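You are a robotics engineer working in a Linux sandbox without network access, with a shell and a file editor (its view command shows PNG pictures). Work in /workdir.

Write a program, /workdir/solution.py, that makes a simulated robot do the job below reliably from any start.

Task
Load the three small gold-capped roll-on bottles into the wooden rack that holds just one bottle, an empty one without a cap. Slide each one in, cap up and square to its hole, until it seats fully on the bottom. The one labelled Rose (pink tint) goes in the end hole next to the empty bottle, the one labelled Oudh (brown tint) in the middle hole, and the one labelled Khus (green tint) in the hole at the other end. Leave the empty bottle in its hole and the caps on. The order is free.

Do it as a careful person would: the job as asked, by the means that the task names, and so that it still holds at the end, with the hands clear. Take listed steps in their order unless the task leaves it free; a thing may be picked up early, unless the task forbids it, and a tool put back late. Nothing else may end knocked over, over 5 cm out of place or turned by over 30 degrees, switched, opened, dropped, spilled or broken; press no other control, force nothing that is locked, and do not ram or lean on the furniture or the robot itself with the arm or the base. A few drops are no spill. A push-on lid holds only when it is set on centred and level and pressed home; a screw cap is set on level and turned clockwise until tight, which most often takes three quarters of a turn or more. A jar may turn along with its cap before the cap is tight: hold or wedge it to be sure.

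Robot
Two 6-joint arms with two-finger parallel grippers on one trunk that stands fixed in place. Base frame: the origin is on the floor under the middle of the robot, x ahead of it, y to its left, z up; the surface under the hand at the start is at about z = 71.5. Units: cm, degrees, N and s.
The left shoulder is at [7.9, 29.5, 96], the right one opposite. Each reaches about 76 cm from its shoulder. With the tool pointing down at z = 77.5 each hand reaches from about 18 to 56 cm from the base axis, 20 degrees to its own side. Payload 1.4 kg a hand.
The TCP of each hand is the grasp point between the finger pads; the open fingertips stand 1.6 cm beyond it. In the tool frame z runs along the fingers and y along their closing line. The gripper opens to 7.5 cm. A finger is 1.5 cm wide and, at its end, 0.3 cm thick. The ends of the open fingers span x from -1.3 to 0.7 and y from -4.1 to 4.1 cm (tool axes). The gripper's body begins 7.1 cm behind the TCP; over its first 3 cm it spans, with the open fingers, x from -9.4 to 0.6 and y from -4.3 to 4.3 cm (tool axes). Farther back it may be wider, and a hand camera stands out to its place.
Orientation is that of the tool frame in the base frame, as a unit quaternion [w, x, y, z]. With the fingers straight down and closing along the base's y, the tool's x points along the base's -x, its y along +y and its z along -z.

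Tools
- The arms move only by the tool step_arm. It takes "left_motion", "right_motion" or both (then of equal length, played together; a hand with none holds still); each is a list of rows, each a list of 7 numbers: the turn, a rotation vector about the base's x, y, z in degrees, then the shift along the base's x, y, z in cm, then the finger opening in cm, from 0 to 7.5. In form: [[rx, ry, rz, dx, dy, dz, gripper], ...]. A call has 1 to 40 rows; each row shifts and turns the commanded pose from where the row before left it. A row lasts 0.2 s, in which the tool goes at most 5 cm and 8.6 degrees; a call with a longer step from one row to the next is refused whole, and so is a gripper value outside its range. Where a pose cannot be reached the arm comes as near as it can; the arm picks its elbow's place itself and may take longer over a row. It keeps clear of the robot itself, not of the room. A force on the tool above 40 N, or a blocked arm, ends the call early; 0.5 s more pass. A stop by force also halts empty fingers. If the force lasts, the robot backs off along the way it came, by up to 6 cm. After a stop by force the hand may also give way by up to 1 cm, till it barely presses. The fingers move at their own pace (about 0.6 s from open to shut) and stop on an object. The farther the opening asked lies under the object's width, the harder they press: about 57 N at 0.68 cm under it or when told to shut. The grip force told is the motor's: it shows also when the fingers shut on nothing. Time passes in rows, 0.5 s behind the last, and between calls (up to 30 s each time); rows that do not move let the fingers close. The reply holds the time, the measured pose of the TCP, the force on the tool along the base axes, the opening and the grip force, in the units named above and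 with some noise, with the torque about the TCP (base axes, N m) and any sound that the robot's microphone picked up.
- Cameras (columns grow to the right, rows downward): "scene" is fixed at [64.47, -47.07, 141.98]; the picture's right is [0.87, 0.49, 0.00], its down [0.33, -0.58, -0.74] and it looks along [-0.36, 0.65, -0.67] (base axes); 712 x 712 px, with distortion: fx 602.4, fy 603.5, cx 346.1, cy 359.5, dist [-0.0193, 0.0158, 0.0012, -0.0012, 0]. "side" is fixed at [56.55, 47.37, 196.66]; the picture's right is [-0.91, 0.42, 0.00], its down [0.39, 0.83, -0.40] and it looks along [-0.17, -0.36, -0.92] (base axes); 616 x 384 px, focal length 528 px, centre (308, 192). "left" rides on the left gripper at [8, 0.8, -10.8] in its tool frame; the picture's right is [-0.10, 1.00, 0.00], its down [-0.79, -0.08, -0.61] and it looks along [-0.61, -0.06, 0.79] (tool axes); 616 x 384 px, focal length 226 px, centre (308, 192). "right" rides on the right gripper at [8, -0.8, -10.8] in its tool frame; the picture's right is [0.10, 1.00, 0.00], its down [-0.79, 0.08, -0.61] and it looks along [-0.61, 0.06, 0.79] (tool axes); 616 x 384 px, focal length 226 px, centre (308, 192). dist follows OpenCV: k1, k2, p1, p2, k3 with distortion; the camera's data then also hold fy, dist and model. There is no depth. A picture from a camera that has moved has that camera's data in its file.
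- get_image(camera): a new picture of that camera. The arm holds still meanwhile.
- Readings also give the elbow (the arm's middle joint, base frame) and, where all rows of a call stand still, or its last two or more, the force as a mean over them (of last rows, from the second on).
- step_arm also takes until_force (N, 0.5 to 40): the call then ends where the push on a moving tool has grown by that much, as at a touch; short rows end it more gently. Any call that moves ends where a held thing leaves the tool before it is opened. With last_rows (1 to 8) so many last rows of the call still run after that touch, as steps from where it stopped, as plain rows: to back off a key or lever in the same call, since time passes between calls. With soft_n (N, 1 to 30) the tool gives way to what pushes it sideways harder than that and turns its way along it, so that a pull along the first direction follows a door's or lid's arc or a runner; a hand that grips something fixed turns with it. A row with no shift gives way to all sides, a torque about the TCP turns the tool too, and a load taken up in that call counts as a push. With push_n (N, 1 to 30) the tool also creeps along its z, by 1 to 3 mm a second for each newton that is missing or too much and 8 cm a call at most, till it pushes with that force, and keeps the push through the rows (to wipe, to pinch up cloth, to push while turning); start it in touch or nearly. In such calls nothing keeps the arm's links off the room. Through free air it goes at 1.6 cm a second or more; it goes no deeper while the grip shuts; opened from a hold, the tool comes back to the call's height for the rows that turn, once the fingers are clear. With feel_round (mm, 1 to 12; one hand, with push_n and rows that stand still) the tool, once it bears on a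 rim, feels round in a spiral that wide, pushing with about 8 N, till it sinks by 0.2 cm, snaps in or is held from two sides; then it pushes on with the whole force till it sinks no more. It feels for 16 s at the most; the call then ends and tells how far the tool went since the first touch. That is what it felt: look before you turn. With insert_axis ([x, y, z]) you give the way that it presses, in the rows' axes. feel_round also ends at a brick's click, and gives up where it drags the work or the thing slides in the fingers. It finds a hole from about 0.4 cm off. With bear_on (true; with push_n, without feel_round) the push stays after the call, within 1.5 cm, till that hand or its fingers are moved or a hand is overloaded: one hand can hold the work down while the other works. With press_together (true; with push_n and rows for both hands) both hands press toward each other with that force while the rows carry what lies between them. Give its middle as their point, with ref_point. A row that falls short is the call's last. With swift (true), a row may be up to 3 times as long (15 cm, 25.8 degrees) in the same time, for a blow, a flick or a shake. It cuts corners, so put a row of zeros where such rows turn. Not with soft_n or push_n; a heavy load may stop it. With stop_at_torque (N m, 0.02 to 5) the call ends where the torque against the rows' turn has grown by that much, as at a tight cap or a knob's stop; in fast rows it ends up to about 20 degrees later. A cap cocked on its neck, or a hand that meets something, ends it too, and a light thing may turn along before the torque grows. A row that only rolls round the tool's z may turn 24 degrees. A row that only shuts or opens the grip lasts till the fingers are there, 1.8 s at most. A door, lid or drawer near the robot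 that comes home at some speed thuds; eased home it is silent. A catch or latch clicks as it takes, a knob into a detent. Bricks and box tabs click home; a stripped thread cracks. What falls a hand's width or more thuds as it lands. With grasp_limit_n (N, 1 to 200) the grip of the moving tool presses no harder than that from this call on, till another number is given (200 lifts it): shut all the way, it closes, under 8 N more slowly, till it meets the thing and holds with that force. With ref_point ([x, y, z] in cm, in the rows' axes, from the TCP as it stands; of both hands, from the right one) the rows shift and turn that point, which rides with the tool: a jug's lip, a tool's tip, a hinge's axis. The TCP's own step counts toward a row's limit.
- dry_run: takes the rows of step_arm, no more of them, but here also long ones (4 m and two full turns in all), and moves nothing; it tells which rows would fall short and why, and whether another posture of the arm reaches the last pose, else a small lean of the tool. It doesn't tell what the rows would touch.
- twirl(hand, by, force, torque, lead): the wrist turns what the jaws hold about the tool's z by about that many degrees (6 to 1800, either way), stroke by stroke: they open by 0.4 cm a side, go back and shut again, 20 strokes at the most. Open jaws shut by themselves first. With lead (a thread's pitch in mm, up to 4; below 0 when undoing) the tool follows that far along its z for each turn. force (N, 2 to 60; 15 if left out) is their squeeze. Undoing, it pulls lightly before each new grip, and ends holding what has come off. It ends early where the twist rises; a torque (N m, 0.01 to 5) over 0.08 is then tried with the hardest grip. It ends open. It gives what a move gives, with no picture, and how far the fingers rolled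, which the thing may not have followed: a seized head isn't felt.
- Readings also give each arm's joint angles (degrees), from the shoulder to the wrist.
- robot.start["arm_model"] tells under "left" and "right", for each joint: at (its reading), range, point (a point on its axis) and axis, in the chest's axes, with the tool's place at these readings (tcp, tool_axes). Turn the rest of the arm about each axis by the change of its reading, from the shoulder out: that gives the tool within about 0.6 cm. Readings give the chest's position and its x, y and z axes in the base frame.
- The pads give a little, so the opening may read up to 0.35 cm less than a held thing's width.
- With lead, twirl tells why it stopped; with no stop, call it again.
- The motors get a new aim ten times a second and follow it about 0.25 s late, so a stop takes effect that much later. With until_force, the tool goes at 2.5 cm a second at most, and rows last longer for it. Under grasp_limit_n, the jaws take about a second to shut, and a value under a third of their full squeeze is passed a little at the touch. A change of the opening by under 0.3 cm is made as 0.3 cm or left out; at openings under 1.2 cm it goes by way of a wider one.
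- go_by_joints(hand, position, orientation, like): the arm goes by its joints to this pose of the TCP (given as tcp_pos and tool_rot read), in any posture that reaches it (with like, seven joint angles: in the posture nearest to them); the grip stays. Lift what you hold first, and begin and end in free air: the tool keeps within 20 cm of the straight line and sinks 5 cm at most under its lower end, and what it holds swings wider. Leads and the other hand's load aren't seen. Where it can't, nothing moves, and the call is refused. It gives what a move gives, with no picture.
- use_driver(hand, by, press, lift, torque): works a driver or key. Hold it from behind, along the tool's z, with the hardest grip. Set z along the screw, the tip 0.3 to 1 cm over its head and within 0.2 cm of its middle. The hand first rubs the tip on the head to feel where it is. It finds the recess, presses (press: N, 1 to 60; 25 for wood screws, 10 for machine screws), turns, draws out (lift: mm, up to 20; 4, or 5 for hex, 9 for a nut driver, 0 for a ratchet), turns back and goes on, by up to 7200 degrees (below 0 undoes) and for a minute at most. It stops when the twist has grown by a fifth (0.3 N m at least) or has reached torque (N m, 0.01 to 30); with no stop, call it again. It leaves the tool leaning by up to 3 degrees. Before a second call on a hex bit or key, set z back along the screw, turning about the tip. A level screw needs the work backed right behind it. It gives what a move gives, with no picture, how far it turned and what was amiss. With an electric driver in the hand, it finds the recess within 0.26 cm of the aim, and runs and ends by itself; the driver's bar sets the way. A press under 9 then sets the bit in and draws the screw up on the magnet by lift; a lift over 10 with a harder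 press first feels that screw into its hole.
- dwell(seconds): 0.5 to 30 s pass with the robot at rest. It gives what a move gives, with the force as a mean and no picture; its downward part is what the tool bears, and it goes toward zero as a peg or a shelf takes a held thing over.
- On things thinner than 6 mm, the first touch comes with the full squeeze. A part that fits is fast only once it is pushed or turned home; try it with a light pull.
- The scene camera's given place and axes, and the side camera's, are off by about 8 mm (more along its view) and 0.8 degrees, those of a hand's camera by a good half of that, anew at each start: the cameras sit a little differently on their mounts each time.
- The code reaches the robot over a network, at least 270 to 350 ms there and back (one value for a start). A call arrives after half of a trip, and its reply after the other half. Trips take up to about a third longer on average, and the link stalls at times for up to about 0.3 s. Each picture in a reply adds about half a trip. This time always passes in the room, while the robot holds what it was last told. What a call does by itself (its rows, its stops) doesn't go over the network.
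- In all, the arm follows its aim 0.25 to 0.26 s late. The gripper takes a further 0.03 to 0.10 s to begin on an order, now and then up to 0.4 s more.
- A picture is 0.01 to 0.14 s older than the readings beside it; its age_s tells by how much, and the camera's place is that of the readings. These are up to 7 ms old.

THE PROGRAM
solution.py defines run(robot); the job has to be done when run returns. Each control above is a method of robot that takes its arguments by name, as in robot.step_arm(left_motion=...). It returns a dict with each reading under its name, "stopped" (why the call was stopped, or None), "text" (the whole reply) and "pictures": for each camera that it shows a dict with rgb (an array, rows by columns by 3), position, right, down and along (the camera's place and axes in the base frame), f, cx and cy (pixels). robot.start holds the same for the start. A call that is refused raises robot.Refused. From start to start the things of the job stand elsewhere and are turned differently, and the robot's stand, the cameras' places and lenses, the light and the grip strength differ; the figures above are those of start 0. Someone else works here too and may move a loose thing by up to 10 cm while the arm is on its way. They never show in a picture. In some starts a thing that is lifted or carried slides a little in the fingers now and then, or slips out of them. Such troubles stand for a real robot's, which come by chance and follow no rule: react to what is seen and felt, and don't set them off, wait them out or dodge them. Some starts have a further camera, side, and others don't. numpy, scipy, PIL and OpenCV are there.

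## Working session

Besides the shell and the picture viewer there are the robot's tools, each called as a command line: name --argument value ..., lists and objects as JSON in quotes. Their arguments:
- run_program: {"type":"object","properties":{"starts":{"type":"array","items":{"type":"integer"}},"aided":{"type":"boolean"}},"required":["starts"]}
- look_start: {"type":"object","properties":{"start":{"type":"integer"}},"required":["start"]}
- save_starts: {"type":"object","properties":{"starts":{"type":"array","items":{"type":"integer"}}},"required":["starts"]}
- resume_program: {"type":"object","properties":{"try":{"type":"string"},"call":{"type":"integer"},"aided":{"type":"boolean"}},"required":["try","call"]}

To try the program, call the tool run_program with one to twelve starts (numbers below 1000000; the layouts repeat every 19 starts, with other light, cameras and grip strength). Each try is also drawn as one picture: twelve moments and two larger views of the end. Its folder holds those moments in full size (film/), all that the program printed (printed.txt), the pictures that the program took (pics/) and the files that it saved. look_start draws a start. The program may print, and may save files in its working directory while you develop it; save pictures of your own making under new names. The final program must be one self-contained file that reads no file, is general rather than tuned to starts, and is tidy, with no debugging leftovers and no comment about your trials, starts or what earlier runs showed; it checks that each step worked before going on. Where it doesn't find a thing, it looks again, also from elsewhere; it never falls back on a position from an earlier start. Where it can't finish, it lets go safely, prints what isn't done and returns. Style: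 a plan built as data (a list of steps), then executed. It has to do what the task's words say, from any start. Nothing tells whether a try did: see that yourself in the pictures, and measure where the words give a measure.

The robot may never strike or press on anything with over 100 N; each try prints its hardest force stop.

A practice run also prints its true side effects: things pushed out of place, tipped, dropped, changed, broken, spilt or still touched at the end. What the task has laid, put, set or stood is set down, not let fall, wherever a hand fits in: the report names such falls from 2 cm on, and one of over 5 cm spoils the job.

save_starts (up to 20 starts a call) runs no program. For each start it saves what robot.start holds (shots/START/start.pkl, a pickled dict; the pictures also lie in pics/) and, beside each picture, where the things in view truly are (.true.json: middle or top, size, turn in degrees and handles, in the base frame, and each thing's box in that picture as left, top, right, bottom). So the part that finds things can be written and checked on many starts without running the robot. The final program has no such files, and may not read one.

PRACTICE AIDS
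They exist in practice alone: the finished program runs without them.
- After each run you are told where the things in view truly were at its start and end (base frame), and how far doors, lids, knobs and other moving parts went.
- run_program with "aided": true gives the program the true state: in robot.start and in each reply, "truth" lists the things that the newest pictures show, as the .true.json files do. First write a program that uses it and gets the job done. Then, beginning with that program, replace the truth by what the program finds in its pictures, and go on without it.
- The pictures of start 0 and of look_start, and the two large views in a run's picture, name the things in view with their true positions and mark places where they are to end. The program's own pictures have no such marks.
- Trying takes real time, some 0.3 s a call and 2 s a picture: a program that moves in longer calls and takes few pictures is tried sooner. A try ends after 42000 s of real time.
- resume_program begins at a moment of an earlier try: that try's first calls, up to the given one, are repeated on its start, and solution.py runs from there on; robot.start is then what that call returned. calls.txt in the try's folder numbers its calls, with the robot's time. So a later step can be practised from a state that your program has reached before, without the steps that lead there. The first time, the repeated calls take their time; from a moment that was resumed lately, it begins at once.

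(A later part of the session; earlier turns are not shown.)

run_program --starts '[0,7,1,12]' --aided true

```text
start 0: the program ran to its end; ended at 139 s after 90 calls; force stops 0; side effects: none; picture: runs/004_start0/film.png
truly, at the start (base frame, cm): labelled roll-on bottle middle [62.2, 22.6, 74.8], turned -135.0 degrees; first sales rack hole top [41.2, 1.6, 72.3], turned -135.0 degrees; labelled roll-on bottle middle [53.0, 17.7, 74.8], turned -135.0 degrees; third sales rack hole top [36.1, -3.5, 72.3], turned -135.0 degrees; labelled roll-on bottle middle [48.1, 8.5, 74.8], turned -135.0 degrees; fifth sales rack hole top [31.0, -8.6, 72.3], turned -135.0 degrees; roll-on bottle middle [38.6, -1.0, 75.6], turned -135.0 degrees; gold cap middle [48.1, 8.5, 78.1], turned -135.0 degrees; gold cap middle [53.0, 17.7, 78.1], turned -135.0 degrees; sales rack middle [36.1, -3.5, 73.0], turned -135.0 degrees; gold cap middle [62.2, 22.6, 78.1], turned -135.0 degrees; tester card middle [33.9, -32.5, 71.5], turned -131.0 degrees; felt pen middle [54.8, -10.8, 71.9], turned -37.0 degrees; tester card middle [27.6, -40.3, 71.5], turned -140.0 degrees; roller plug middle [64.0, -0.4, 72.5], turned 62.0 degrees
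truly, at the end (base frame, cm): labelled roll-on bottle middle [62.2, 22.6, 74.8], turned -135.0 degrees; first sales rack hole top [41.2, 1.6, 72.3], turned -135.0 degrees; labelled roll-on bottle middle [53.0, 17.7, 74.8], turned -135.0 degrees; third sales rack hole top [36.1, -3.5, 72.3], turned -135.0 degrees; labelled roll-on bottle middle [48.1, 8.5, 74.8], turned -135.0 degrees; fifth sales rack hole top [31.0, -8.6, 72.3], turned -135.0 degrees; roll-on bottle middle [38.6, -1.0, 75.6], turned -135.0 degrees; gold cap middle [48.1, 8.5, 78.1], turned -135.0 degrees; sales rack middle [36.1, -3.5, 73.0], turned -135.0 degrees; gold cap middle [53.0, 17.7, 78.1], turned -135.0 degrees; felt pen middle [54.8, -10.8, 71.9], turned -37.0 degrees; small glass beaker middle [18.4, -50.9, 74.4], turned -135.0 degrees; atomiser button middle [31.8, -65.8, 81.3], slid to -0.0 (shut 0.0, open 0.6); roller plug middle [64.0, -0.4, 72.5], turned 62.0 degrees; small steel funnel middle [28.6, -54.8, 73.5], turned -135.0 degrees; roller plug middle [66.2, 0.6, 72.5], turned -5.0 degrees
truly, parts that move: atomiser button slides from 0 (shut) to 6 (open) mm: -0 at the start, -0 to -0 on the way, -0 at the end; syringe plunger slides from 0 (shut) to 58 (open) mm: -0 at the start, -0 to -0 on the way, -0 at the end

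start 7: the program crashed; ended at 63 s after 42 calls; force stops 0; side effects: none; picture: runs/004_start7/film.png
truly, at the start (base frame, cm): labelled roll-on bottle middle [72.8, 19.1, 74.8], turned -135.0 degrees; first sales rack hole top [51.8, -2.0, 72.3], turned -135.0 degrees; labelled roll-on bottle middle [63.6, 14.1, 74.8], turned -135.0 degrees; third sales rack hole top [46.7, -7.1, 72.3], turned -135.0 degrees; labelled roll-on bottle middle [58.7, 4.9, 74.8], turned -135.0 degrees; fifth sales rack hole top [41.6, -12.2, 72.3], turned -135.0 degrees; roll-on bottle middle [49.2, -4.5, 75.6], turned -135.0 degrees; sales rack middle [46.7, -7.1, 73.0], turned -135.0 degrees; tester card middle [44.5, -36.1, 71.5], turned -131.0 degrees; gold cap middle [58.7, 4.9, 78.1], turned -135.0 degrees; gold cap middle [63.6, 14.1, 78.1], turned -135.0 degrees; tester card middle [38.2, -43.8, 71.5], turned -140.0 degrees; felt pen middle [65.4, -14.3, 71.9], turned -37.0 degrees; syringe plunger middle [69.8, -19.8, 72.4], slid to -0.0 (shut 0.0, open 5.8); gold cap middle [72.8, 19.1, 78.1], turned -135.0 degrees; syringe middle [71.2, -18.6, 72.4], turned -141.0 degrees
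truly, at the end (base frame, cm): labelled roll-on bottle middle [72.8, 19.1, 74.8], turned -135.0 degrees; first sales rack hole top [51.8, -2.0, 72.3], turned -135.0 degrees; labelled roll-on bottle middle [67.2, 14.6, 72.4], turned 78.0 degrees; third sales rack hole top [46.7, -7.1, 72.3], turned -135.0 degrees; labelled roll-on bottle middle [58.7, 5.0, 74.8], turned -137.0 degrees; fifth sales rack hole top [41.6, -12.2, 72.3], turned -135.0 degrees; roll-on bottle middle [49.2, -4.5, 75.6], turned -135.0 degrees; gold cap middle [58.7, 5.0, 78.1], turned -137.0 degrees; gold cap middle [70.5, 13.9, 72.4], turned 78.0 degrees; gold cap middle [72.8, 19.1, 78.1], turned -135.0 degrees; roller plug middle [74.6, -3.9, 72.5], turned 62.0 degrees; roller plug middle [76.8, -3.0, 72.5], turned -5.0 degrees; gold cap middle [81.5, 3.7, 73.0], turned -135.0 degrees; steel plug dish middle [76.4, -4.9, 72.3], turned -135.0 degrees; roller plug middle [78.5, -4.5, 72.5], turned 36.0 degrees; gold cap middle [84.2, 5.0, 73.0], turned -135.0 degrees
truly, parts that move: syringe plunger slides from 0 (shut) to 58 (open) mm: -0 at the start, -0 to -0 on the way, -0 at the end; atomiser button slides from 0 (shut) to 6 (open) mm: -0 at the start, -0 to -0 on the way, -0 at the end
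Traceback (most recent call last):
  File "solution.py", line 600, in run
    _run(p)
    ~~~~^^^
  File "solution.py", line 575, in run
    A.move(shifted(G,11*UP),shifted(H,5*UP),H); see_rack(tag='hover%d'%hole)
    ~~~~~~^^^^^^^^^^^^^^^^^^^^^^^^^^^^^^^^^^^^
  File "solution.py", line 478, in move
    return self.send(aims, **options)
           ~~~~~~~~~^^^^^^^^^^^^^^^^^
  File "solution.py", line 452, in send
    reply = self.robot.step_arm(**{self.hand + "_motion": np.array(rows).tolist()}, **options)
  File "solution.py", line 589, in call
    r = getattr(s._r, name)(**k); s.log.append((name, k, r))
Refused: row 7 steps farther than a row can; nothing moved

start 1: the program crashed; ended at 68 s after 42 calls; force stops 0; side effects: none; picture: runs/004_start1/film.png
truly, at the start (base frame, cm): labelled roll-on bottle middle [65.8, 4.9, 74.8], turned -135.0 degrees; first sales rack hole top [44.7, -16.1, 72.3], turned -135.0 degrees; labelled roll-on bottle middle [56.6, 0.0, 74.8], turned -135.0 degrees; third sales rack hole top [39.6, -21.2, 72.3], turned -135.0 degrees; labelled roll-on bottle middle [51.6, -9.2, 74.8], turned -135.0 degrees; fifth sales rack hole top [34.5, -26.3, 72.3], turned -135.0 degrees; roll-on bottle middle [42.1, -18.7, 75.6], turned -135.0 degrees; sales rack middle [39.6, -21.2, 73.0], turned -135.0 degrees; gold cap middle [51.6, -9.2, 78.1], turned -135.0 degrees; felt pen middle [58.4, -28.5, 71.9], turned -37.0 degrees; gold cap middle [56.6, 0.0, 78.1], turned -135.0 degrees; tester card middle [37.5, -50.2, 71.5], turned -131.0 degrees; syringe plunger middle [62.7, -33.9, 72.4], slid to -0.0 (shut 0.0, open 5.8); syringe middle [64.2, -32.8, 72.4], turned -141.0 degrees; roller plug middle [67.6,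 -18.0, 72.5], turned 62.0 degrees; steel plug dish middle [69.3, -19.1, 72.3], turned -135.0 degrees
truly, at the end (base frame, cm): labelled roll-on bottle middle [65.8, 4.9, 74.8], turned -135.0 degrees; first sales rack hole top [44.7, -16.1, 72.3], turned -135.0 degrees; labelled roll-on bottle middle [56.6, 0.0, 74.8], turned -135.0 degrees; third sales rack hole top [39.6, -21.2, 72.3], turned -135.0 degrees; labelled roll-on bottle middle [51.7, -9.2, 74.8], turned -135.0 degrees; fifth sales rack hole top [34.5, -26.3, 72.3], turned -135.0 degrees; roll-on bottle middle [42.1, -18.7, 75.6], turned -135.0 degrees; gold cap middle [56.6, 0.0, 78.1], turned -135.0 degrees; gold cap middle [51.7, -9.2, 78.1], turned -135.0 degrees; gold cap middle [65.8, 4.9, 78.1], turned -135.0 degrees; roller plug middle [67.6, -18.0, 72.5], turned 62.0 degrees; sales rack middle [39.6, -21.2, 73.0], turned -135.0 degrees; gold cap middle [74.4, -10.5, 73.0], turned -135.0 degrees; roller plug middle [69.8, -17.1, 72.5], turned -5.0 degrees; steel plug dish middle [69.3, -19.1, 72.3], turned -135.0 degrees; gold cap middle [77.1, -9.1, 73.0], turned -135.0 degrees
truly, parts that move: syringe plunger slides from 0 (shut) to 58 (open) mm: -0 at the start, -0 to -0 on the way, -0 at the end
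Traceback (most recent call last):
  File "solution.py", line 600, in run
    _run(p)
    ~~~~^^^
  File "solution.py", line 571, in run
    A.move(shifted(G,3*UP),pace=1.5); see_rack(tag='above%d'%hole)
    ~~~~~~^^^^^^^^^^^^^^^^^^^^^^^^^^
  File "solution.py", line 478, in move
    return self.send(aims, **options)
           ~~~~~~~~~^^^^^^^^^^^^^^^^^
  File "solution.py", line 452, in send
    reply = self.robot.step_arm(**{self.hand + "_motion": np.array(rows).tolist()}, **options)
  File "solution.py", line 589, in call
    r = getattr(s._r, name)(**k); s.log.append((name, k, r))
Refused: row 1 steps farther than a row can; nothing moved

start 12: the program ran to its end; ended at 150 s after 99 calls; force stops 0; side effects: none; picture: runs/004_start12/film.png
truly, at the start (base frame, cm): labelled roll-on bottle middle [55.2, 8.5, 74.8], turned -135.0 degrees; first sales rack hole top [34.1, -12.6, 72.3], turned -135.0 degrees; labelled roll-on bottle middle [46.0, 3.5, 74.8], turned -135.0 degrees; third sales rack hole top [29.0, -17.7, 72.3], turned -135.0 degrees; labelled roll-on bottle middle [41.0, -5.7, 74.8], turned -135.0 degrees; fifth sales rack hole top [23.9, -22.8, 72.3], turned -135.0 degrees; roll-on bottle middle [31.5, -15.1, 75.6], turned -135.0 degrees; sales rack middle [29.0, -17.7, 73.0], turned -135.0 degrees; gold cap middle [41.0, -5.7, 78.1], turned -135.0 degrees; felt pen middle [47.7, -25.0, 71.9], turned -37.0 degrees; gold cap middle [46.0, 3.5, 78.1], turned -135.0 degrees; syringe plunger middle [52.1, -30.4, 72.4], slid to -0.0 (shut 0.0, open 5.8); syringe middle [53.5, -29.3, 72.4], turned -141.0 degrees; tester card middle [26.9, -46.7, 71.5], turned -131.0 degrees; roller plug middle [57.0, -14.5, 72.5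], turned 62.0 degrees; steel plug dish middle [58.7, -15.6, 72.3], turned -135.0 degrees
truly, at the end (base frame, cm): labelled roll-on bottle middle [55.2, 8.5, 74.8], turned -135.0 degrees; first sales rack hole top [34.1, -12.6, 72.3], turned -135.0 degrees; labelled roll-on bottle middle [46.0, 3.5, 74.8], turned -135.0 degrees; third sales rack hole top [29.0, -17.7, 72.3], turned -135.0 degrees; labelled roll-on bottle middle [41.0, -5.7, 74.8], turned -135.0 degrees; fifth sales rack hole top [23.9, -22.8, 72.3], turned -135.0 degrees; roll-on bottle middle [31.5, -15.1, 75.6], turned -135.0 degrees; gold cap middle [41.0, -5.7, 78.1], turned -135.0 degrees; sales rack middle [29.0, -17.7, 73.0], turned -135.0 degrees; gold cap middle [46.0, 3.5, 78.1], turned -135.0 degrees; felt pen middle [47.7, -25.0, 71.9], turned -37.0 degrees; roller plug middle [57.0, -14.5, 72.5], turned 62.0 degrees; tester card middle [26.9, -46.7, 71.5], turned -131.0 degrees; tester card middle [20.5, -54.4, 71.5], turned -140.0 degrees; roller plug middle [59.2, -13.6, 72.5], turned -5.0 degrees; steel plug dish middle [58.7, -15.6, 72.3], turned -135.0 degrees
truly, parts that move: syringe plunger slides from 0 (shut) to 58 (open) mm: -0 at the start, -0 to -0 on the way, -0 at the end
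```

```bash
cd /workdir && ls . src dev runs && cat src/10_head.py
```

```text
.:
dev
pics
runs
shots
solution.py
src
start0

dev:
a1.py
a2.py
a3.py
a4.py
a5.py
a6.py
a7.py
common.py
hook.py
lib.py
p1.py
p2.py
p3.py
sheet0.png
sheet1.png
sheet2.png
sheet3.png
show.py
tab.py
z.png
z2.png

runs:
002_start0
003_start0
004_start0
004_start1
004_start12
004_start7

src:
10_head.py
20_vision.py
30_arm.py
"""Load the Rose, Oudh and Khus roll-on bottles into their holes in the sales rack.

The fixed cameras say roughly where things are.  The hand's camera then measures the rack, the
bottles and the fingers by fitting their outlines; these fits also calibrate the arm, whose
readings are some degrees off.  Lengths are in cm, angles in radians unless marked otherwise.
"""
from collections import namedtuple
from itertools import permutations, product

import cv2
import numpy as np
from scipy.spatial.transform import Rotation

# ---------------------------------------------------------------- the things and the robot

TABLE_Z = 71.5
RACK_HALF = np.array([9.6, 2.6])
RACK_HEIGHT, RACK_FLOOR = 3.1, 0.8
HOLE_HALF, HOLE_PITCH, HOLES = 1.1, 3.6, 5
RADIUS = 0.9                       # of a bottle and of its cap
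CAP_FOOT, CAP_TOP = 5.55, 7.8      # above the bottle's bottom
GRIP_HEIGHT = 6.6                  # where the fingers take the cap
OPEN = 7.5
HANDS = ("left", "right")
UP = np.array([0.0, 0.0, 1.0])
DEG = np.pi / 180


class Trouble(Exception):
    """A step did not work."""


# ---------------------------------------------------------------- geometry

inv = np.linalg.inv
norm = np.linalg.norm


def unit(v):
    return v / np.maximum(norm(v, axis=-1, keepdims=True), 1e-9)


def turn(vector):
    return cv2.Rodrigues(np.asarray(vector, float))[0]


def turn_vector(matrix):
    return Rotation.from_matrix(matrix).as_rotvec()


def pose(rotation, position):
    result = np.eye(4)
    result[:3, :3], result[:3, 3] = rotation, position
    return result


def pose_from_axes(axes, position):
    u, _, v = np.linalg.svd(np.column_stack(axes))
    return pose(u @ v, position)


def apply(transform, points):
    return np.asarray(points) @ transform[:3, :3].T + transform[:3, 3]


def shifted(transform, shift):
    return pose(transform[:3, :3], transform[:3, 3] + shift)


def twist_pose(twist):
    return pose(turn(twist[:3]), twist[3:])


def twist_between(a, b):
    """The turn and shift that lead from pose a to pose b, in a's axes."""
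    step = inv(a) @ b
    return np.r_[turn_vector(step[:3, :3]), step[:3, 3]]


def blend(a, b, part):
    return a @ twist_pose(part * twist_between(a, b))


def tool_turn(heading, tilt):
    """Fingers pointing down, raised by tilt toward the heading and closing across it."""
    return turn(heading * UP) @ turn([0, np.pi - tilt, 0])


def heading_of(vector):
    return np.arctan2(vector[1], vector[0])


def wrap(angle, period=2 * np.pi):
    return (angle + period / 2) % period - period / 2


class Chain:
    """An arm's kinematics, from the robot's own model of it."""

    def __init__(self, model, chest):
        used = [i for i, axis in enumerate(model["axis"]) if any(axis)]
        self.home = np.array(model["at"])[used] * DEG
        self.limits = np.array(model["range"])[used] * DEG
        self.points = apply(chest, np.array(model["point"])[used])
        self.axes = unit(np.array(model["axis"])[used]) @ chest[:3, :3].T
        self.tool = chest @ pose_from_axes(model["tool_axes"], model["tcp"])

    def links(self, joints):
        link, result = np.eye(4), []
        for point, axis, angle in zip(self.points, self.axes, joints - self.home):
            rotation = turn(axis * angle)
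            link = link @ pose(rotation, point - rotation @ point)
            result.append(link)
        return np.array(result)

    def forward(self, joints):
        return self.links(joints)[-1] @ self.tool

    def jacobian(self, joints, point):
        """How a point that rides on the tool shifts (rows 0-2) and turns (3-5) with the joints."""
        links = self.links(joints)
        axes = np.einsum("nij,nj->ni", links[:, :3, :3], self.axes)
        points = np.einsum("nij,nj->ni", links[:, :3, :3], self.points) + links[:, :3, 3]
        return np.vstack([np.cross(axes, point - points).T, axes.T])

    def solve(self, goal, seed):
        """The joints nearest to a tool pose, and by how much they miss it."""
        joints, weight = seed.copy(), np.array([1, 1, 1, 20, 20, 20.0])
        for _ in range(25):
            now = self.forward(joints)
            miss = weight * np.r_[goal[:3, 3] - now[:3, 3], turn_vector(goal[:3, :3] @ now[:3, :3].T)]
            jacobian = weight[:, None] * self.jacobian(joints, now[:3, 3])
            step = np.linalg.solve(jacobian.T @ jacobian + 0.3 * np.eye(6), jacobian.T @ miss)
            moved = np.clip(joints + step * min(1, 0.5 / (abs(step).max() + 1e-12)), *self.limits.T)
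            if abs(moved - joints).max() < 2e-5:
                break
            joints = moved
        return joints, norm(miss)


class Belief:
    """A Gaussian estimate of named groups of numbers."""

    def __init__(self):
        self.mean, self.cov, self.slots = np.zeros(0), np.zeros((0, 0)), {}

    def reset(self, name, mean, sigma):
        if name not in self.slots:
            self.slots[name] = np.arange(len(self.mean), len(self.mean) + len(mean))
            self.mean, self.cov = np.pad(self.mean, (0, len(mean))), np.pad(self.cov, (0, len(mean)))
        slot = self.slots[name]
        self.mean[slot], self.cov[slot], self.cov[:, slot] = mean, 0, 0
        self.loosen(name, sigma)

    def loosen(self, name, sigma):
        self.cov[self.slots[name], self.slots[name]] += np.square(sigma)

    def fade(self, name, kept, sigma):
        """Let a group forget all but the given share of what is known about it."""
        slot = self.slots[name]
        self.mean[slot] *= kept
        self.cov[slot] *= kept[:, None]
        self.cov[:, slot] *= kept
        self.loosen(name, sigma * np.sqrt(1 - kept ** 2))

    def get(self, name, state=None):
        return (self.mean if state is None else state)[self.slots[name]]

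    def linearise(self, place, state):
        """The pose place(state), and how its twist depends on the state."""
        here, step = place(state), 1e-5
        back = inv(here)
        moved = np.array([back @ place(state + step * axis) for axis in np.eye(len(state))])
        return here, np.column_stack([moved[:, 2, 1], moved[:, 0, 2], moved[:, 1, 0], moved[:, :3, 3]]).T / step

    def condition(self, state, slope, residual):
        """Mean, covariance and surprise, given that slope @ (truth - state) = residual +- 1."""
        basis, triangle = np.linalg.qr(slope)
        residual = basis.T @ residual + triangle @ (state - self.mean)
        spread = triangle @ self.cov @ triangle.T + np.eye(len(triangle))
        gain = np.linalg.solve(spread, triangle @ self.cov).T
        cov = self.cov - gain @ triangle @ self.cov
        surprise = np.sqrt(residual @ np.linalg.solve(spread, residual))
        return self.mean + gain @ residual, (cov + cov.T) / 2, surprise
```

```bash
cd /workdir && cat src/20_vision.py
```

```text
# ---------------------------------------------------------------- pictures and outlines

class View:
    """One picture with its camera."""

    def __init__(self, picture):
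        self.rgb = picture["rgb"].astype(np.float32)
        self.light = self.rgb @ np.float32([0.35, 0.5, 0.15])
        self.pose = pose_from_axes([picture[k] for k in ("right", "down", "along")], picture["position"])
        self.focal = np.array([picture["f"], picture.get("fy", picture["f"])])
        self.centre = np.array([picture["cx"], picture["cy"]]) - 0.5
        self.distortion = np.array(picture.get("dist", np.zeros(5)), float)

    def pixels(self, points):
        """Where points given in the camera's frame show in the picture."""
        depth = np.maximum(points[..., 2], 1e-3)
        x, y = points[..., 0] / depth, points[..., 1] / depth
        if self.distortion.any():
            k1, k2, p1, p2, k3 = self.distortion
            r = np.minimum(x * x + y * y, 1.0)
            gain = 1 + r * (k1 + r * (k2 + r * k3))
            x, y = (x * gain + 2 * p1 * x * y + p2 * (r + 2 * x * x),
                    y * gain + 2 * p2 * x * y + p1 * (r + 2 * y * y))
        return np.stack([x, y], -1) * self.focal + self.centre

    def project(self, points):
        return self.pixels(apply(inv(self.pose), points))

    def shows(self, pixels, margin=1):
        size = np.array(self.light.shape[::-1])
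        return np.all((pixels >= margin) & (pixels <= size - 1 - margin), axis=-1)


def sample(image, pixels):
    grid = np.clip(pixels, -1e4, 1e4).astype(np.float32).reshape(-1, *pixels.shape[-2:])
    values = cv2.remap(image, grid[..., 0], grid[..., 1], cv2.INTER_LINEAR, borderMode=cv2.BORDER_REPLICATE)
    return values.reshape(pixels.shape[:-1] + image.shape[2:])


Outline = namedtuple("Outline", "points along outward kind")
Fit = namedtuple("Fit", "mean cov surprise agree seen outline")
BRIGHT, DARK, GOLD, GLASS = range(4)     # what lies inside an edge


def straight_edge(a, b, outward, kind, spacing=0.4, margin=0.25):
    a, b = np.array(a, float), np.array(b, float)
    length = norm(b - a)
    parts = np.linspace(margin, length - margin, max(2, int(length / spacing))) / length
    return [(a + part * (b - a), (b - a) / length, outward, kind) for part in parts]


def outline_of(samples):
    return Outline(*(np.array(column) for column in zip(*samples)))


def hole_place(hole):
    return np.array([HOLE_PITCH * (hole - (HOLES - 1) / 2), 0.0, 0.0])


def rack_outline():
    """The edges of the rack's top, in a frame at the middle of that top."""
    samples = []
    faces = [(np.zeros(3), *RACK_HALF, 1)] + [(hole_place(i), HOLE_HALF, HOLE_HALF, -1) for i in range(HOLES)]
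    for (middle, x, y, way), side in product(faces, (-1, 1)):
        samples += straight_edge(middle + [-x, side * y, 0], middle + [x, side * y, 0], [0, way * side, 0], BRIGHT)
        samples += straight_edge(middle + [side * x, -y, 0], middle + [side * x, y, 0], [way * side, 0, 0], BRIGHT)
    return outline_of(samples)


def finger_outline():
    """The edges of the open fingertips as the hand's camera sees them, in the tool frame."""
    samples = []
    for s in (-1, 1):
        samples += straight_edge([0.6, 4.05 * s, 1.45], [0.6, 4.52 * s, -1.05], [0, s, 0], DARK, 0.2, 0.1)
        samples += straight_edge([0.45, 3.75 * s, 1.52], [-0.45, 3.75 * s, 1.52], [0, -s, 0], DARK, 0.15, 0.1)
        samples += straight_edge([-0.5, 3.75 * s, 1.47], [-1.6, 3.75 * s, 0.23], [0, -s, 0], DARK, 0.2, 0.1)
        samples += straight_edge([0.6, 3.82 * s, 1.55], [0.6, 3.98 * s, 1.55], [0, 0, 1], DARK, 0.05, 0.03)
    return outline_of(samples)


RACK_OUTLINE, FINGER_OUTLINE = rack_outline(), finger_outline()


def edge_pixels(view, seen_as, outline):
    """Where an outline lies in the picture, with its directions along and outward."""
    at = view.pixels(apply(seen_as, outline.points))
    along = unit(view.pixels(apply(seen_as, outline.points + 0.05 * outline.along)) - at)
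    out = view.pixels(apply(seen_as, outline.points + 0.05 * outline.outward)) - at
    normal = along[:, ::-1] * [1, -1]
    return at, along, normal * np.sign((normal * out).sum(1))[:, None]


def yellowness(rgb):
    return np.log((rgb[..., 1] + 10) / (rgb[..., 2] + 10))


def edge_strength(view, at, along, normal, kind, offsets):
    """How much each offset along the normals looks like an edge of the given kind."""
    line = at[:, None] + offsets[:, None] * normal[:, None]
    inner, outer = (np.mean([sample(view.rgb, line + way * normal[:, None] + k * along[:, None])
                             for k in (-1, 0, 1)], axis=0) for way in (-1, 1))
    level = (inner + outer).mean(axis=(1, 2))[:, None] / 2 + 12
    brighter = (inner - outer) @ np.float32([0.35, 0.5, 0.15]) / level
    golder = yellowness(inner) - yellowness(outer)
    differs = norm(inner - outer, axis=-1) / level / np.sqrt(3)
    return np.choose(kind[:, None], [brighter, -brighter, golder, differs])


def find_edges(view, at, along, normal, kind, reach):
    """For each point of an outline, the offset to the edge in the picture and whether there is one."""
    offsets = np.arange(-reach - 0.5, reach + 0.6, 0.25)
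    strength = edge_strength(view, at, along, normal, kind, offsets)
    before, here, after = strength[:, :-2], strength[:, 1:-1], strength[:, 2:]
    merit = np.minimum(here, 0.25) * np.exp(-0.5 * (offsets[1:-1] / reach) ** 2) + 0.1 * here
    merit = np.where((here >= before) & (here > after), merit, -1)
    best = np.arange(len(at)), merit.argmax(1)
    curve = np.minimum(before[best] - 2 * here[best] + after[best], -1e-6)
    offset = offsets[1:-1][best[1]] + 0.25 * np.clip(0.5 * (before[best] - after[best]) / curve, -1, 1)
    return offset, (merit[best] > 0) & (here[best] > 0.05)


def fit_outline(view, belief, place, shape, hidden=None, start=None, reaches=(6, 4, 3, 2, 2), noise=1.0):
    """Fit place(state), a thing's pose in the camera's frame, so that its outline lies on edges."""
    state = belief.mean if start is None else start
    for reach in reaches:
        seen_as, slope = belief.linearise(place, state)
        outline = shape(seen_as) if callable(shape) else shape
        at, along, normal = edge_pixels(view, seen_as, outline)
        seen = view.shows(at, 3) & (True if hidden is None else ~hidden(apply(seen_as, outline.points)))
        offset, found = find_edges(view, at, along, normal, outline.kind, reach)
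        moves = [view.pixels(apply(seen_as @ twist_pose(1e-4 * axis), outline.points)) - at for axis in np.eye(6)]
        rows = np.einsum("knj,nj->nk", moves, normal) / 1e-4 @ slope
        mean, miss = state, offset
        for scale in (reach, reach / 2, reach / 4, reach / 4):
            weight = (seen & found) / np.sqrt(1 + (miss / scale) ** 2) / (noise * reach / 2)
            mean, cov, surprise = belief.condition(state, weight[:, None] * rows, weight * offset)
            miss = offset - rows @ (mean - state)
        state = mean
    return Fit(state, cov, surprise, seen & found & (abs(miss) < 0.8), seen, outline)


def agreement(fit):
    return fit.agree.sum() / max(fit.seen.sum(), 1)


def table_grid(low, high, cell, z):
    xs, ys = np.arange(low[0], high[0], cell), np.arange(low[1], high[1], cell)
    return np.stack([*np.meshgrid(xs, ys), np.full((len(ys), len(xs)), z)], -1)


def peaks(score, count, radius):
    """The highest local maxima of a map, as index pairs."""
    score, found = score.copy(), []
    for _ in range(count):
        row, column = np.unravel_index(score.argmax(), score.shape)
        found.append((row, column))
        cv2.circle(score, (int(column), int(row)), int(radius), -9, -1)
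    return found


def search_racks(view, low, high, top, count=1, cell=0.25):
    """Places (score, x, y, yaw) where the picture looks like a bright top with a row of dark holes."""
    pad = int(11 / cell)
    grid = table_grid(np.array(low) - pad * cell, np.array(high) + pad * cell, cell, top)
    pixels = view.project(grid)
    image, shown = np.log(sample(view.light, pixels) + 12), view.shows(pixels)
    if not shown.any():
        return []
    image = np.float32((image - image[shown].mean()) * shown)
    x, y = np.meshgrid(*[np.arange(-pad, pad + 1) * cell] * 2)
    yaws, scores = np.arange(0, 180, 4) * DEG, []
    for yaw in yaws:
        u, v = abs(x * np.cos(yaw) + y * np.sin(yaw)), abs(y * np.cos(yaw) - x * np.sin(yaw))
        area = np.float32((u < RACK_HALF[0] + 0.6) & (v < RACK_HALF[1] + 0.6))
        wood = (u < RACK_HALF[0]) & (v < RACK_HALF[1])
        hole = wood & (abs(wrap(u, HOLE_PITCH)) < HOLE_HALF) & (v < HOLE_HALF)
        pattern = wood - 2.0 * hole
        pattern = np.float32((pattern - pattern[area > 0].mean()) * area)
        match, total, squares = (cv2.matchTemplate(a, b, cv2.TM_CCORR)
                                 for a, b in ((image, pattern), (image, area), (image * image, area)))
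        variance = np.maximum(squares - total ** 2 / area.sum(), 0) + 0.003 * area.sum()
        scores.append(match / np.sqrt(variance * (pattern ** 2).sum()))
    best, which = np.max(scores, axis=0), np.argmax(scores, axis=0)
    return [(best[r, c], *grid[r + pad, c + pad, :2], yaws[which[r, c]]) for r, c in peaks(best, count, 10 / cell)]
```

```bash
cd /workdir && cat src/30_arm.py dev/p3.py dev/hook.py dev/show.py
```

```text
# ---------------------------------------------------------------- the arms

class Arm:
    """One arm.  Its poses are true ones: the readings, corrected by what the pictures have shown."""

    FRICTION = np.array([0.28, 0.6, 0.5, 0.5, 0.22, 0.35]) * DEG     # how far a joint trails its aim
    PLAY = 0.12 * DEG
    ROWS = 40

    def __init__(self, robot, hand, belief):
        self.robot, self.hand, self.belief = robot, hand, belief
        start = robot.start
        self.chain = Chain(start["arm_model"][hand], pose_from_axes(start["chest axes"], start["chest position"]))
        self.joints = self.chain.home
        self.take(start)
        self.aim, self.aim_joints, self.opening = self.read, self.joints, OPEN
        self.lead = {way: way * self.FRICTION for way in (-1, 1)}
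        self.camera = inv(self.read) @ View(start["pictures"][hand]).pose
        belief.reset(hand + " joints", np.zeros(6), 2.5 * DEG)
        belief.reset(hand + " play", np.zeros(6), self.PLAY)
        belief.reset(hand + " camera", np.zeros(6), [0.5 * DEG] * 3 + [0.35, 0.35, 0.5])

    def take(self, reply):
        w, x, y, z = reply[self.hand + "_tool_rot"]
        self.read = pose(Rotation.from_quat([x, y, z, w]).as_matrix(), reply[self.hand + "_tcp_pos"])
        self.joints, _ = self.chain.solve(self.read, self.joints)
        self.width = reply[self.hand + "_grip_width"]

    def offsets(self, state=None):
        return self.belief.get(self.hand + " joints", state) + self.belief.get(self.hand + " play", state)

    def tool(self, state=None):
        return self.chain.forward(self.joints + self.offsets(state))

    def mount(self, state=None):
        return self.camera @ twist_pose(self.belief.get(self.hand + " camera", state))

    def eye(self, state=None):
        return self.tool(state) @ self.mount(state)

    def look(self):
        view = View(self.robot.get_image(camera=self.hand)["pictures"][self.hand])
        self.joints, _ = self.chain.solve(view.pose @ inv(self.camera), self.joints)
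        view.pose = self.eye()
        return view

    def behind_fingers(self, points):
        """Which points, given in the camera's frame, the gripper hides."""
        mount = self.mount()
        eye, points = mount[:3, 3], apply(mount, points)
        rays = eye + np.linspace(0.3, 1, 60)[:, None, None] * (points - eye)
        x, y, z = rays[..., 0], abs(rays[..., 1]) - self.width / 2, rays[..., 2]
        finger = (z < 1.8) & (x < 0.8) & (x > 0.95 * z - 2.2) & (y > -0.12) & (y < 0.9 - 0.22 * z)
        beyond = apply(mount, unit(apply(inv(mount), points)) * 11)
        return finger.any(axis=0) | (beyond[:, 2] < -5.5) | self.behind_fingers_far(eye, points)

    def behind_fingers_far(self, eye, points):
        rays = eye + np.linspace(7, 20, 60)[:, None, None] * unit(points - eye)
        rays = np.where((norm(rays - eye, axis=-1) < norm(points - eye, axis=-1))[..., None], rays, 99)
        x, y, z = rays[..., 0], abs(rays[..., 1]) - self.width / 2, rays[..., 2]
        return ((z < 1.8) & (x < 0.8) & (x > 0.95 * z - 2.2) & (y > -0.12) & (y < 0.9 - 0.22 * z)).any(axis=0)

    def posture(self, goal):
        """The joints for a true tool pose, and by how much they miss it."""
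        seed = np.array([0, 25, 90, 20, 90, 0]) * DEG
        bearing = heading_of(goal[:3, 3] - self.chain.points[0])
        seed[0] = bearing * np.sign(self.chain.axes[0, 2])
        return self.chain.solve(goal, seed)

    def send(self, aims, **options):
        """Step through joint aims, one to a row.  Returns why the call was stopped, if it was."""
        before = self.joints
        for first in range(0, len(aims), self.ROWS):
            rows = []
            for self.aim_joints in aims[first:first + self.ROWS]:
                aim = self.chain.forward(self.aim_joints)
                rows.append([*turn_vector(aim[:3, :3] @ self.aim[:3, :3].T) / DEG,
                             *(aim - self.aim)[:3, 3], self.opening])
                self.aim = aim
            reply = self.robot.step_arm(**{self.hand + "_motion": np.array(rows).tolist()}, **options)
            self.take(reply)
            if reply["stopped"]:
                self.aim, self.aim_joints = self.read, self.joints
                break
        kept = np.exp(-abs(self.joints - before) / (3 * DEG))
        self.belief.fade(self.hand + " play", kept, self.PLAY)
        self.belief.loosen(self.hand + " joints", 0.004 * abs(self.joints - before))
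        return reply["stopped"]

    def move(self, *goals, pace=2.5, **options):
        """Go straight through true tool poses, by about pace cm a row."""
        offsets, path = self.offsets(), [self.joints]
        here = self.tool()
        for goal in goals:
            twist = twist_between(here, goal)
            count = int(max(norm(twist[3:]) / pace, norm(twist[:3]) / (2 * pace * DEG))) + 1
            for part in np.arange(1, count + 1) / count:
                path.append(self.chain.solve(blend(here, goal, part), path[-1] + offsets)[0] - offsets)
            here = goal
        path[-1:] = [(path[-2] + 2 * path[-1]) / 3, path[-1]]
        lead, aims = self.aim_joints - self.joints, []
        for step, joints in zip(np.diff(path, axis=0), path[1:]):
            wanted = np.where(step > 0, self.lead[1], self.lead[-1])
            lead = lead + (wanted - lead) * np.minimum(abs(step) / (0.06 * DEG), 1)
            aims.append(joints + lead)
        return self.send(aims, **options)

    def nudge(self, goal, point, slack):
        """One small step that brings a point of the tool to where the goal pose has it.

        slack is the error that matters: sideways, in height and in angle.  Joints whose share is
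        tiny stay stuck; the others are led by their friction, which is learnt on the way.
        """
        tool, before = self.tool(), self.joints
        at = apply(tool, point)
        weight = 1 / np.repeat(slack, [2, 1, 3])
        miss = weight * np.r_[apply(goal, point) - at, turn_vector(goal[:3, :3] @ tool[:3, :3].T)]
        jacobian = weight[:, None] * self.chain.jacobian(before + self.offsets(), at)
        choices = []
        for moving in product((0, 1), repeat=6):
            step = np.linalg.lstsq(jacobian * moving, miss, rcond=None)[0]
            jitter = (norm(jacobian, axis=0) * 0.25 * self.FRICTION) ** 2 @ moving
            choices.append((norm(miss - jacobian @ step) ** 2 + jitter, step * moving))
        step = min(choices, key=lambda choice: choice[0])[1]
        aim = np.where(step == 0, self.aim_joints, before + step + np.where(step > 0, self.lead[1], self.lead[-1]))
        stopped = self.send([(self.aim_joints + aim) / 2, aim])
        trail = np.clip(self.aim_joints - self.joints, -2.2 * self.FRICTION, 2.2 * self.FRICTION)
        for way in (-1, 1):
            self.lead[way] = np.where(way * step > 0, (self.lead[way] + 2 * trail) / 3, self.lead[way])
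        return stopped

    def misses(self, goal, point, slack):
        """The largest of the errors from a goal pose, in units of the slack."""
        tool = self.tool()
        shift = apply(goal, point) - apply(tool, point)
        return max(np.array([norm(shift[:2]), abs(shift[2]), norm(twist_between(tool, goal)[:3])]) / slack)

    def settle(self, goal, point, slack, tries=6):
        for _ in range(tries):
            if self.misses(goal, point, slack) < 1:
                return True
            self.nudge(goal, point, slack)
        return self.misses(goal, point, slack) < 1

    def grip(self, opening, **options):
        self.opening = opening
        return self.send([self.aim_joints], **options)

def run(robot):
    B=Belief(); arms={h:Arm(robot,h,B) for h in HANDS}
    tr=robot.start['truth']
    rk=[t for t in tr if t['name']=='sales rack'][0]
    bs=sorted([np.array(t['centre']) for t in tr if t['name']=='labelled roll-on bottle'],key=lambda p:p[0])
    B.reset('rack',[*rk['centre'][:2],45*DEG],[.03,.03,.001]); B.reset('table',[TABLE_Z],.01)
    def rack(x=None):
        a=B.get('rack',x); return pose(turn(a[2]*UP),[a[0],a[1],B.get('table',x)[0]+RACK_HEIGHT])
    arms['right'].move(pose(tool_turn(-.3,0),[22,-48,100]))
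    A=arms['left']
    def see_rack(first=False,tag='cal'):
        v=A.look(); place=lambda x: inv(A.eye(x))@rack(x); start=None
        if first:
            c=rack()[:2,3]; sc,x,y,yaw=search_racks(v,c-5,c+5,rack()[2,3])[0]
            yaw=45*DEG+wrap(yaw-45*DEG,np.pi)
            M,J=B.linearise(place,B.mean); w=1/np.array([.05,.05,.03,.2,.2,.4])
            start=B.condition(B.mean,w[:,None]*J,w*twist_between(M,inv(v.pose)@pose(turn(yaw*UP),[x,y,rack()[2,3]])))[0]
        pre=A.eye()
        f=fit_outline(v,B,place,RACK_OUTLINE,A.behind_fingers,start,reaches=(10,6,4,3,2,2))
        if agreement(f)>.5 and f.seen.sum()>60: B.mean,B.cov=f.mean,f.cov
        else: f=None
        note(tag,eye=A.eye(),pre=pre,ok=f is not None,joints=A.joints,width=A.width)
        return v
    def see_fingers(v):
        f=fit_outline(v,B,lambda x:inv(A.mount(x)),FINGER_OUTLINE,reaches=(14,10,6,4,3,2,2),noise=1.5)
        if agreement(f)>.7: B.mean,B.cov=f.mean,f.cov
        note('fingers',mount=A.mount(),agree=agreement(f))
    c=rack()[:3,3]; az=heading_of(c-A.chain.points[0]); d=norm((c-A.chain.points[0])[:2])
    for i,(back,z,tilt,dz) in enumerate([(12,90,10,0),(8,88,20,25),(8,88,20,-25),(4,85,35,0)]):
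        back=back+max(0,d-52)*(1 if i<3 else .3)
        A.move(pose(tool_turn(az+dz*DEG,tilt*DEG),[c[0]-back*np.cos(az),c[1]-back*np.sin(az),z]))
        v=see_rack(i==0)
        if i<2: see_fingers(v)
    sl=np.array([.06,.2,1*DEG])
    def settle(G,pt,tag):
        errs=[]
        for k in range(6):
            T=A.tool(); errs.append(np.r_[apply(T,pt)-apply(G,pt),twist_between(G,T)[:3]/DEG])
            if A.misses(G,pt,sl)<1: break
            A.nudge(G,pt,sl)
        note('settle',errs=errs,what=tag)
    for b,hole in zip(bs,(0,2,4)):
        h=apply(rack(),hole_place(hole)); az=heading_of(b-A.chain.points[0]); az=(2*az+heading_of(h-A.chain.points[0]))/3
        for tilt in range(30,62,3):
            Rt=tool_turn(az,tilt*DEG)
            G=pose(Rt,[b[0],b[1],TABLE_Z+GRIP_HEIGHT])
            qs=[A.posture(T) for T in (G,pose(Rt,[h[0],h[1],79]))]
            if all(m<.02 and q[2]>28*DEG for q,m in qs): break
        fw=np.array([np.cos(az),np.sin(az),0]); pt=Rt.T@(-6.6*UP)
        A.move(shifted(A.tool(),(89-A.tool()[2,3])*UP),shifted(G,11*UP-5*fw),shifted(G,5*UP-5*fw)); see_rack(tag='far%d'%hole)
        A.move(shifted(G,3*UP),pace=1.5); see_rack(tag='above%d'%hole)
        if tilt<46 or hole==0:
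            A.move(shifted(G,.5*UP),pace=.7); settle(shifted(G,.5*UP),np.zeros(3),'pick'); see_rack(tag='at%d'%hole)
        H=pose(Rt,h+9.5*UP)
        A.move(shifted(G,11*UP),shifted(H,5*UP),H); see_rack(tag='hover%d'%hole)
        for dz in(-1,-1.6,-2.2):
            A.move(shifted(H,dz*UP),pace=.3); settle(shifted(H,dz*UP),pt,'hole')
        see_rack(tag='low%d'%hole)
    A.move(shifted(A.tool(),6*UP))


# ---- development hook: logs every call
import pickle as _pickle, traceback as _tb
class _Proxy:
    def __init__(s, robot):
        s._r = robot; s.start = robot.start; s.Refused = robot.Refused; s.log = [('start', {}, robot.start)]
    def __getattr__(s, name):
        def call(**k):
            r = getattr(s._r, name)(**k); s.log.append((name, k, r))
            if name == 'step_arm' and (r['stopped'] or 'sound' in r['text'] or 'heard' in r['text']):
                print('   ## call', len(s.log) - 1, 'stopped:', r['stopped'], [l for l in r['text'].split('\n') if not l.startswith(('left', 'right', 'chest'))])
            return r
        return call
_run = run
def run(robot):
    global PROXY
    np.set_printoptions(precision=2, suppress=True, linewidth=200)
    PROXY = p = _Proxy(robot)
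    try:
        _run(p)
    finally:
        for n, k, r in p.log:
            for pic in (r.get('pictures') or {}).values():
                pic['rgb'] = cv2.imencode('.png', pic['rgb'])[1]
        _pickle.dump(p.log, open('log.pkl', 'wb'))
        _pickle.dump(NOTES, open('notes.pkl', 'wb'))
NOTES = []
def note(tag, **k):
    NOTES.append((len(PROXY.log) - 1, tag, k))
import sys,pickle,cv2,numpy as np
sys.path.insert(0,'/workdir')
def load(d):
    L=pickle.load(open(d+'/log.pkl','rb'))
    for n,k,r in L:
        for p in (r.get('pictures') or {}).values(): p['rgb']=cv2.imdecode(p['rgb'],1)
    return L,pickle.load(open(d+'/notes.pkl','rb'))
def sheet(ims,cols,name='dev/z.png'):
    h=max(i.shape[0] for i in ims); w=max(i.shape[1] for i in ims); rows=-(-len(ims)//cols)
    W=np.zeros((rows*h,cols*w,3),np.uint8)
    for k,i in enumerate(ims): W[k//cols*h:k//cols*h+i.shape[0],k%cols*w:k%cols*w+i.shape[1]]=i
    cv2.imwrite(name,W[...,::-1])
def label(im,t):
    im=np.ascontiguousarray(im); cv2.putText(im,t,(4,16),0,.55,(0,0,0),3); cv2.putText(im,t,(4,16),0,.55,(0,255,255),1); return im
```

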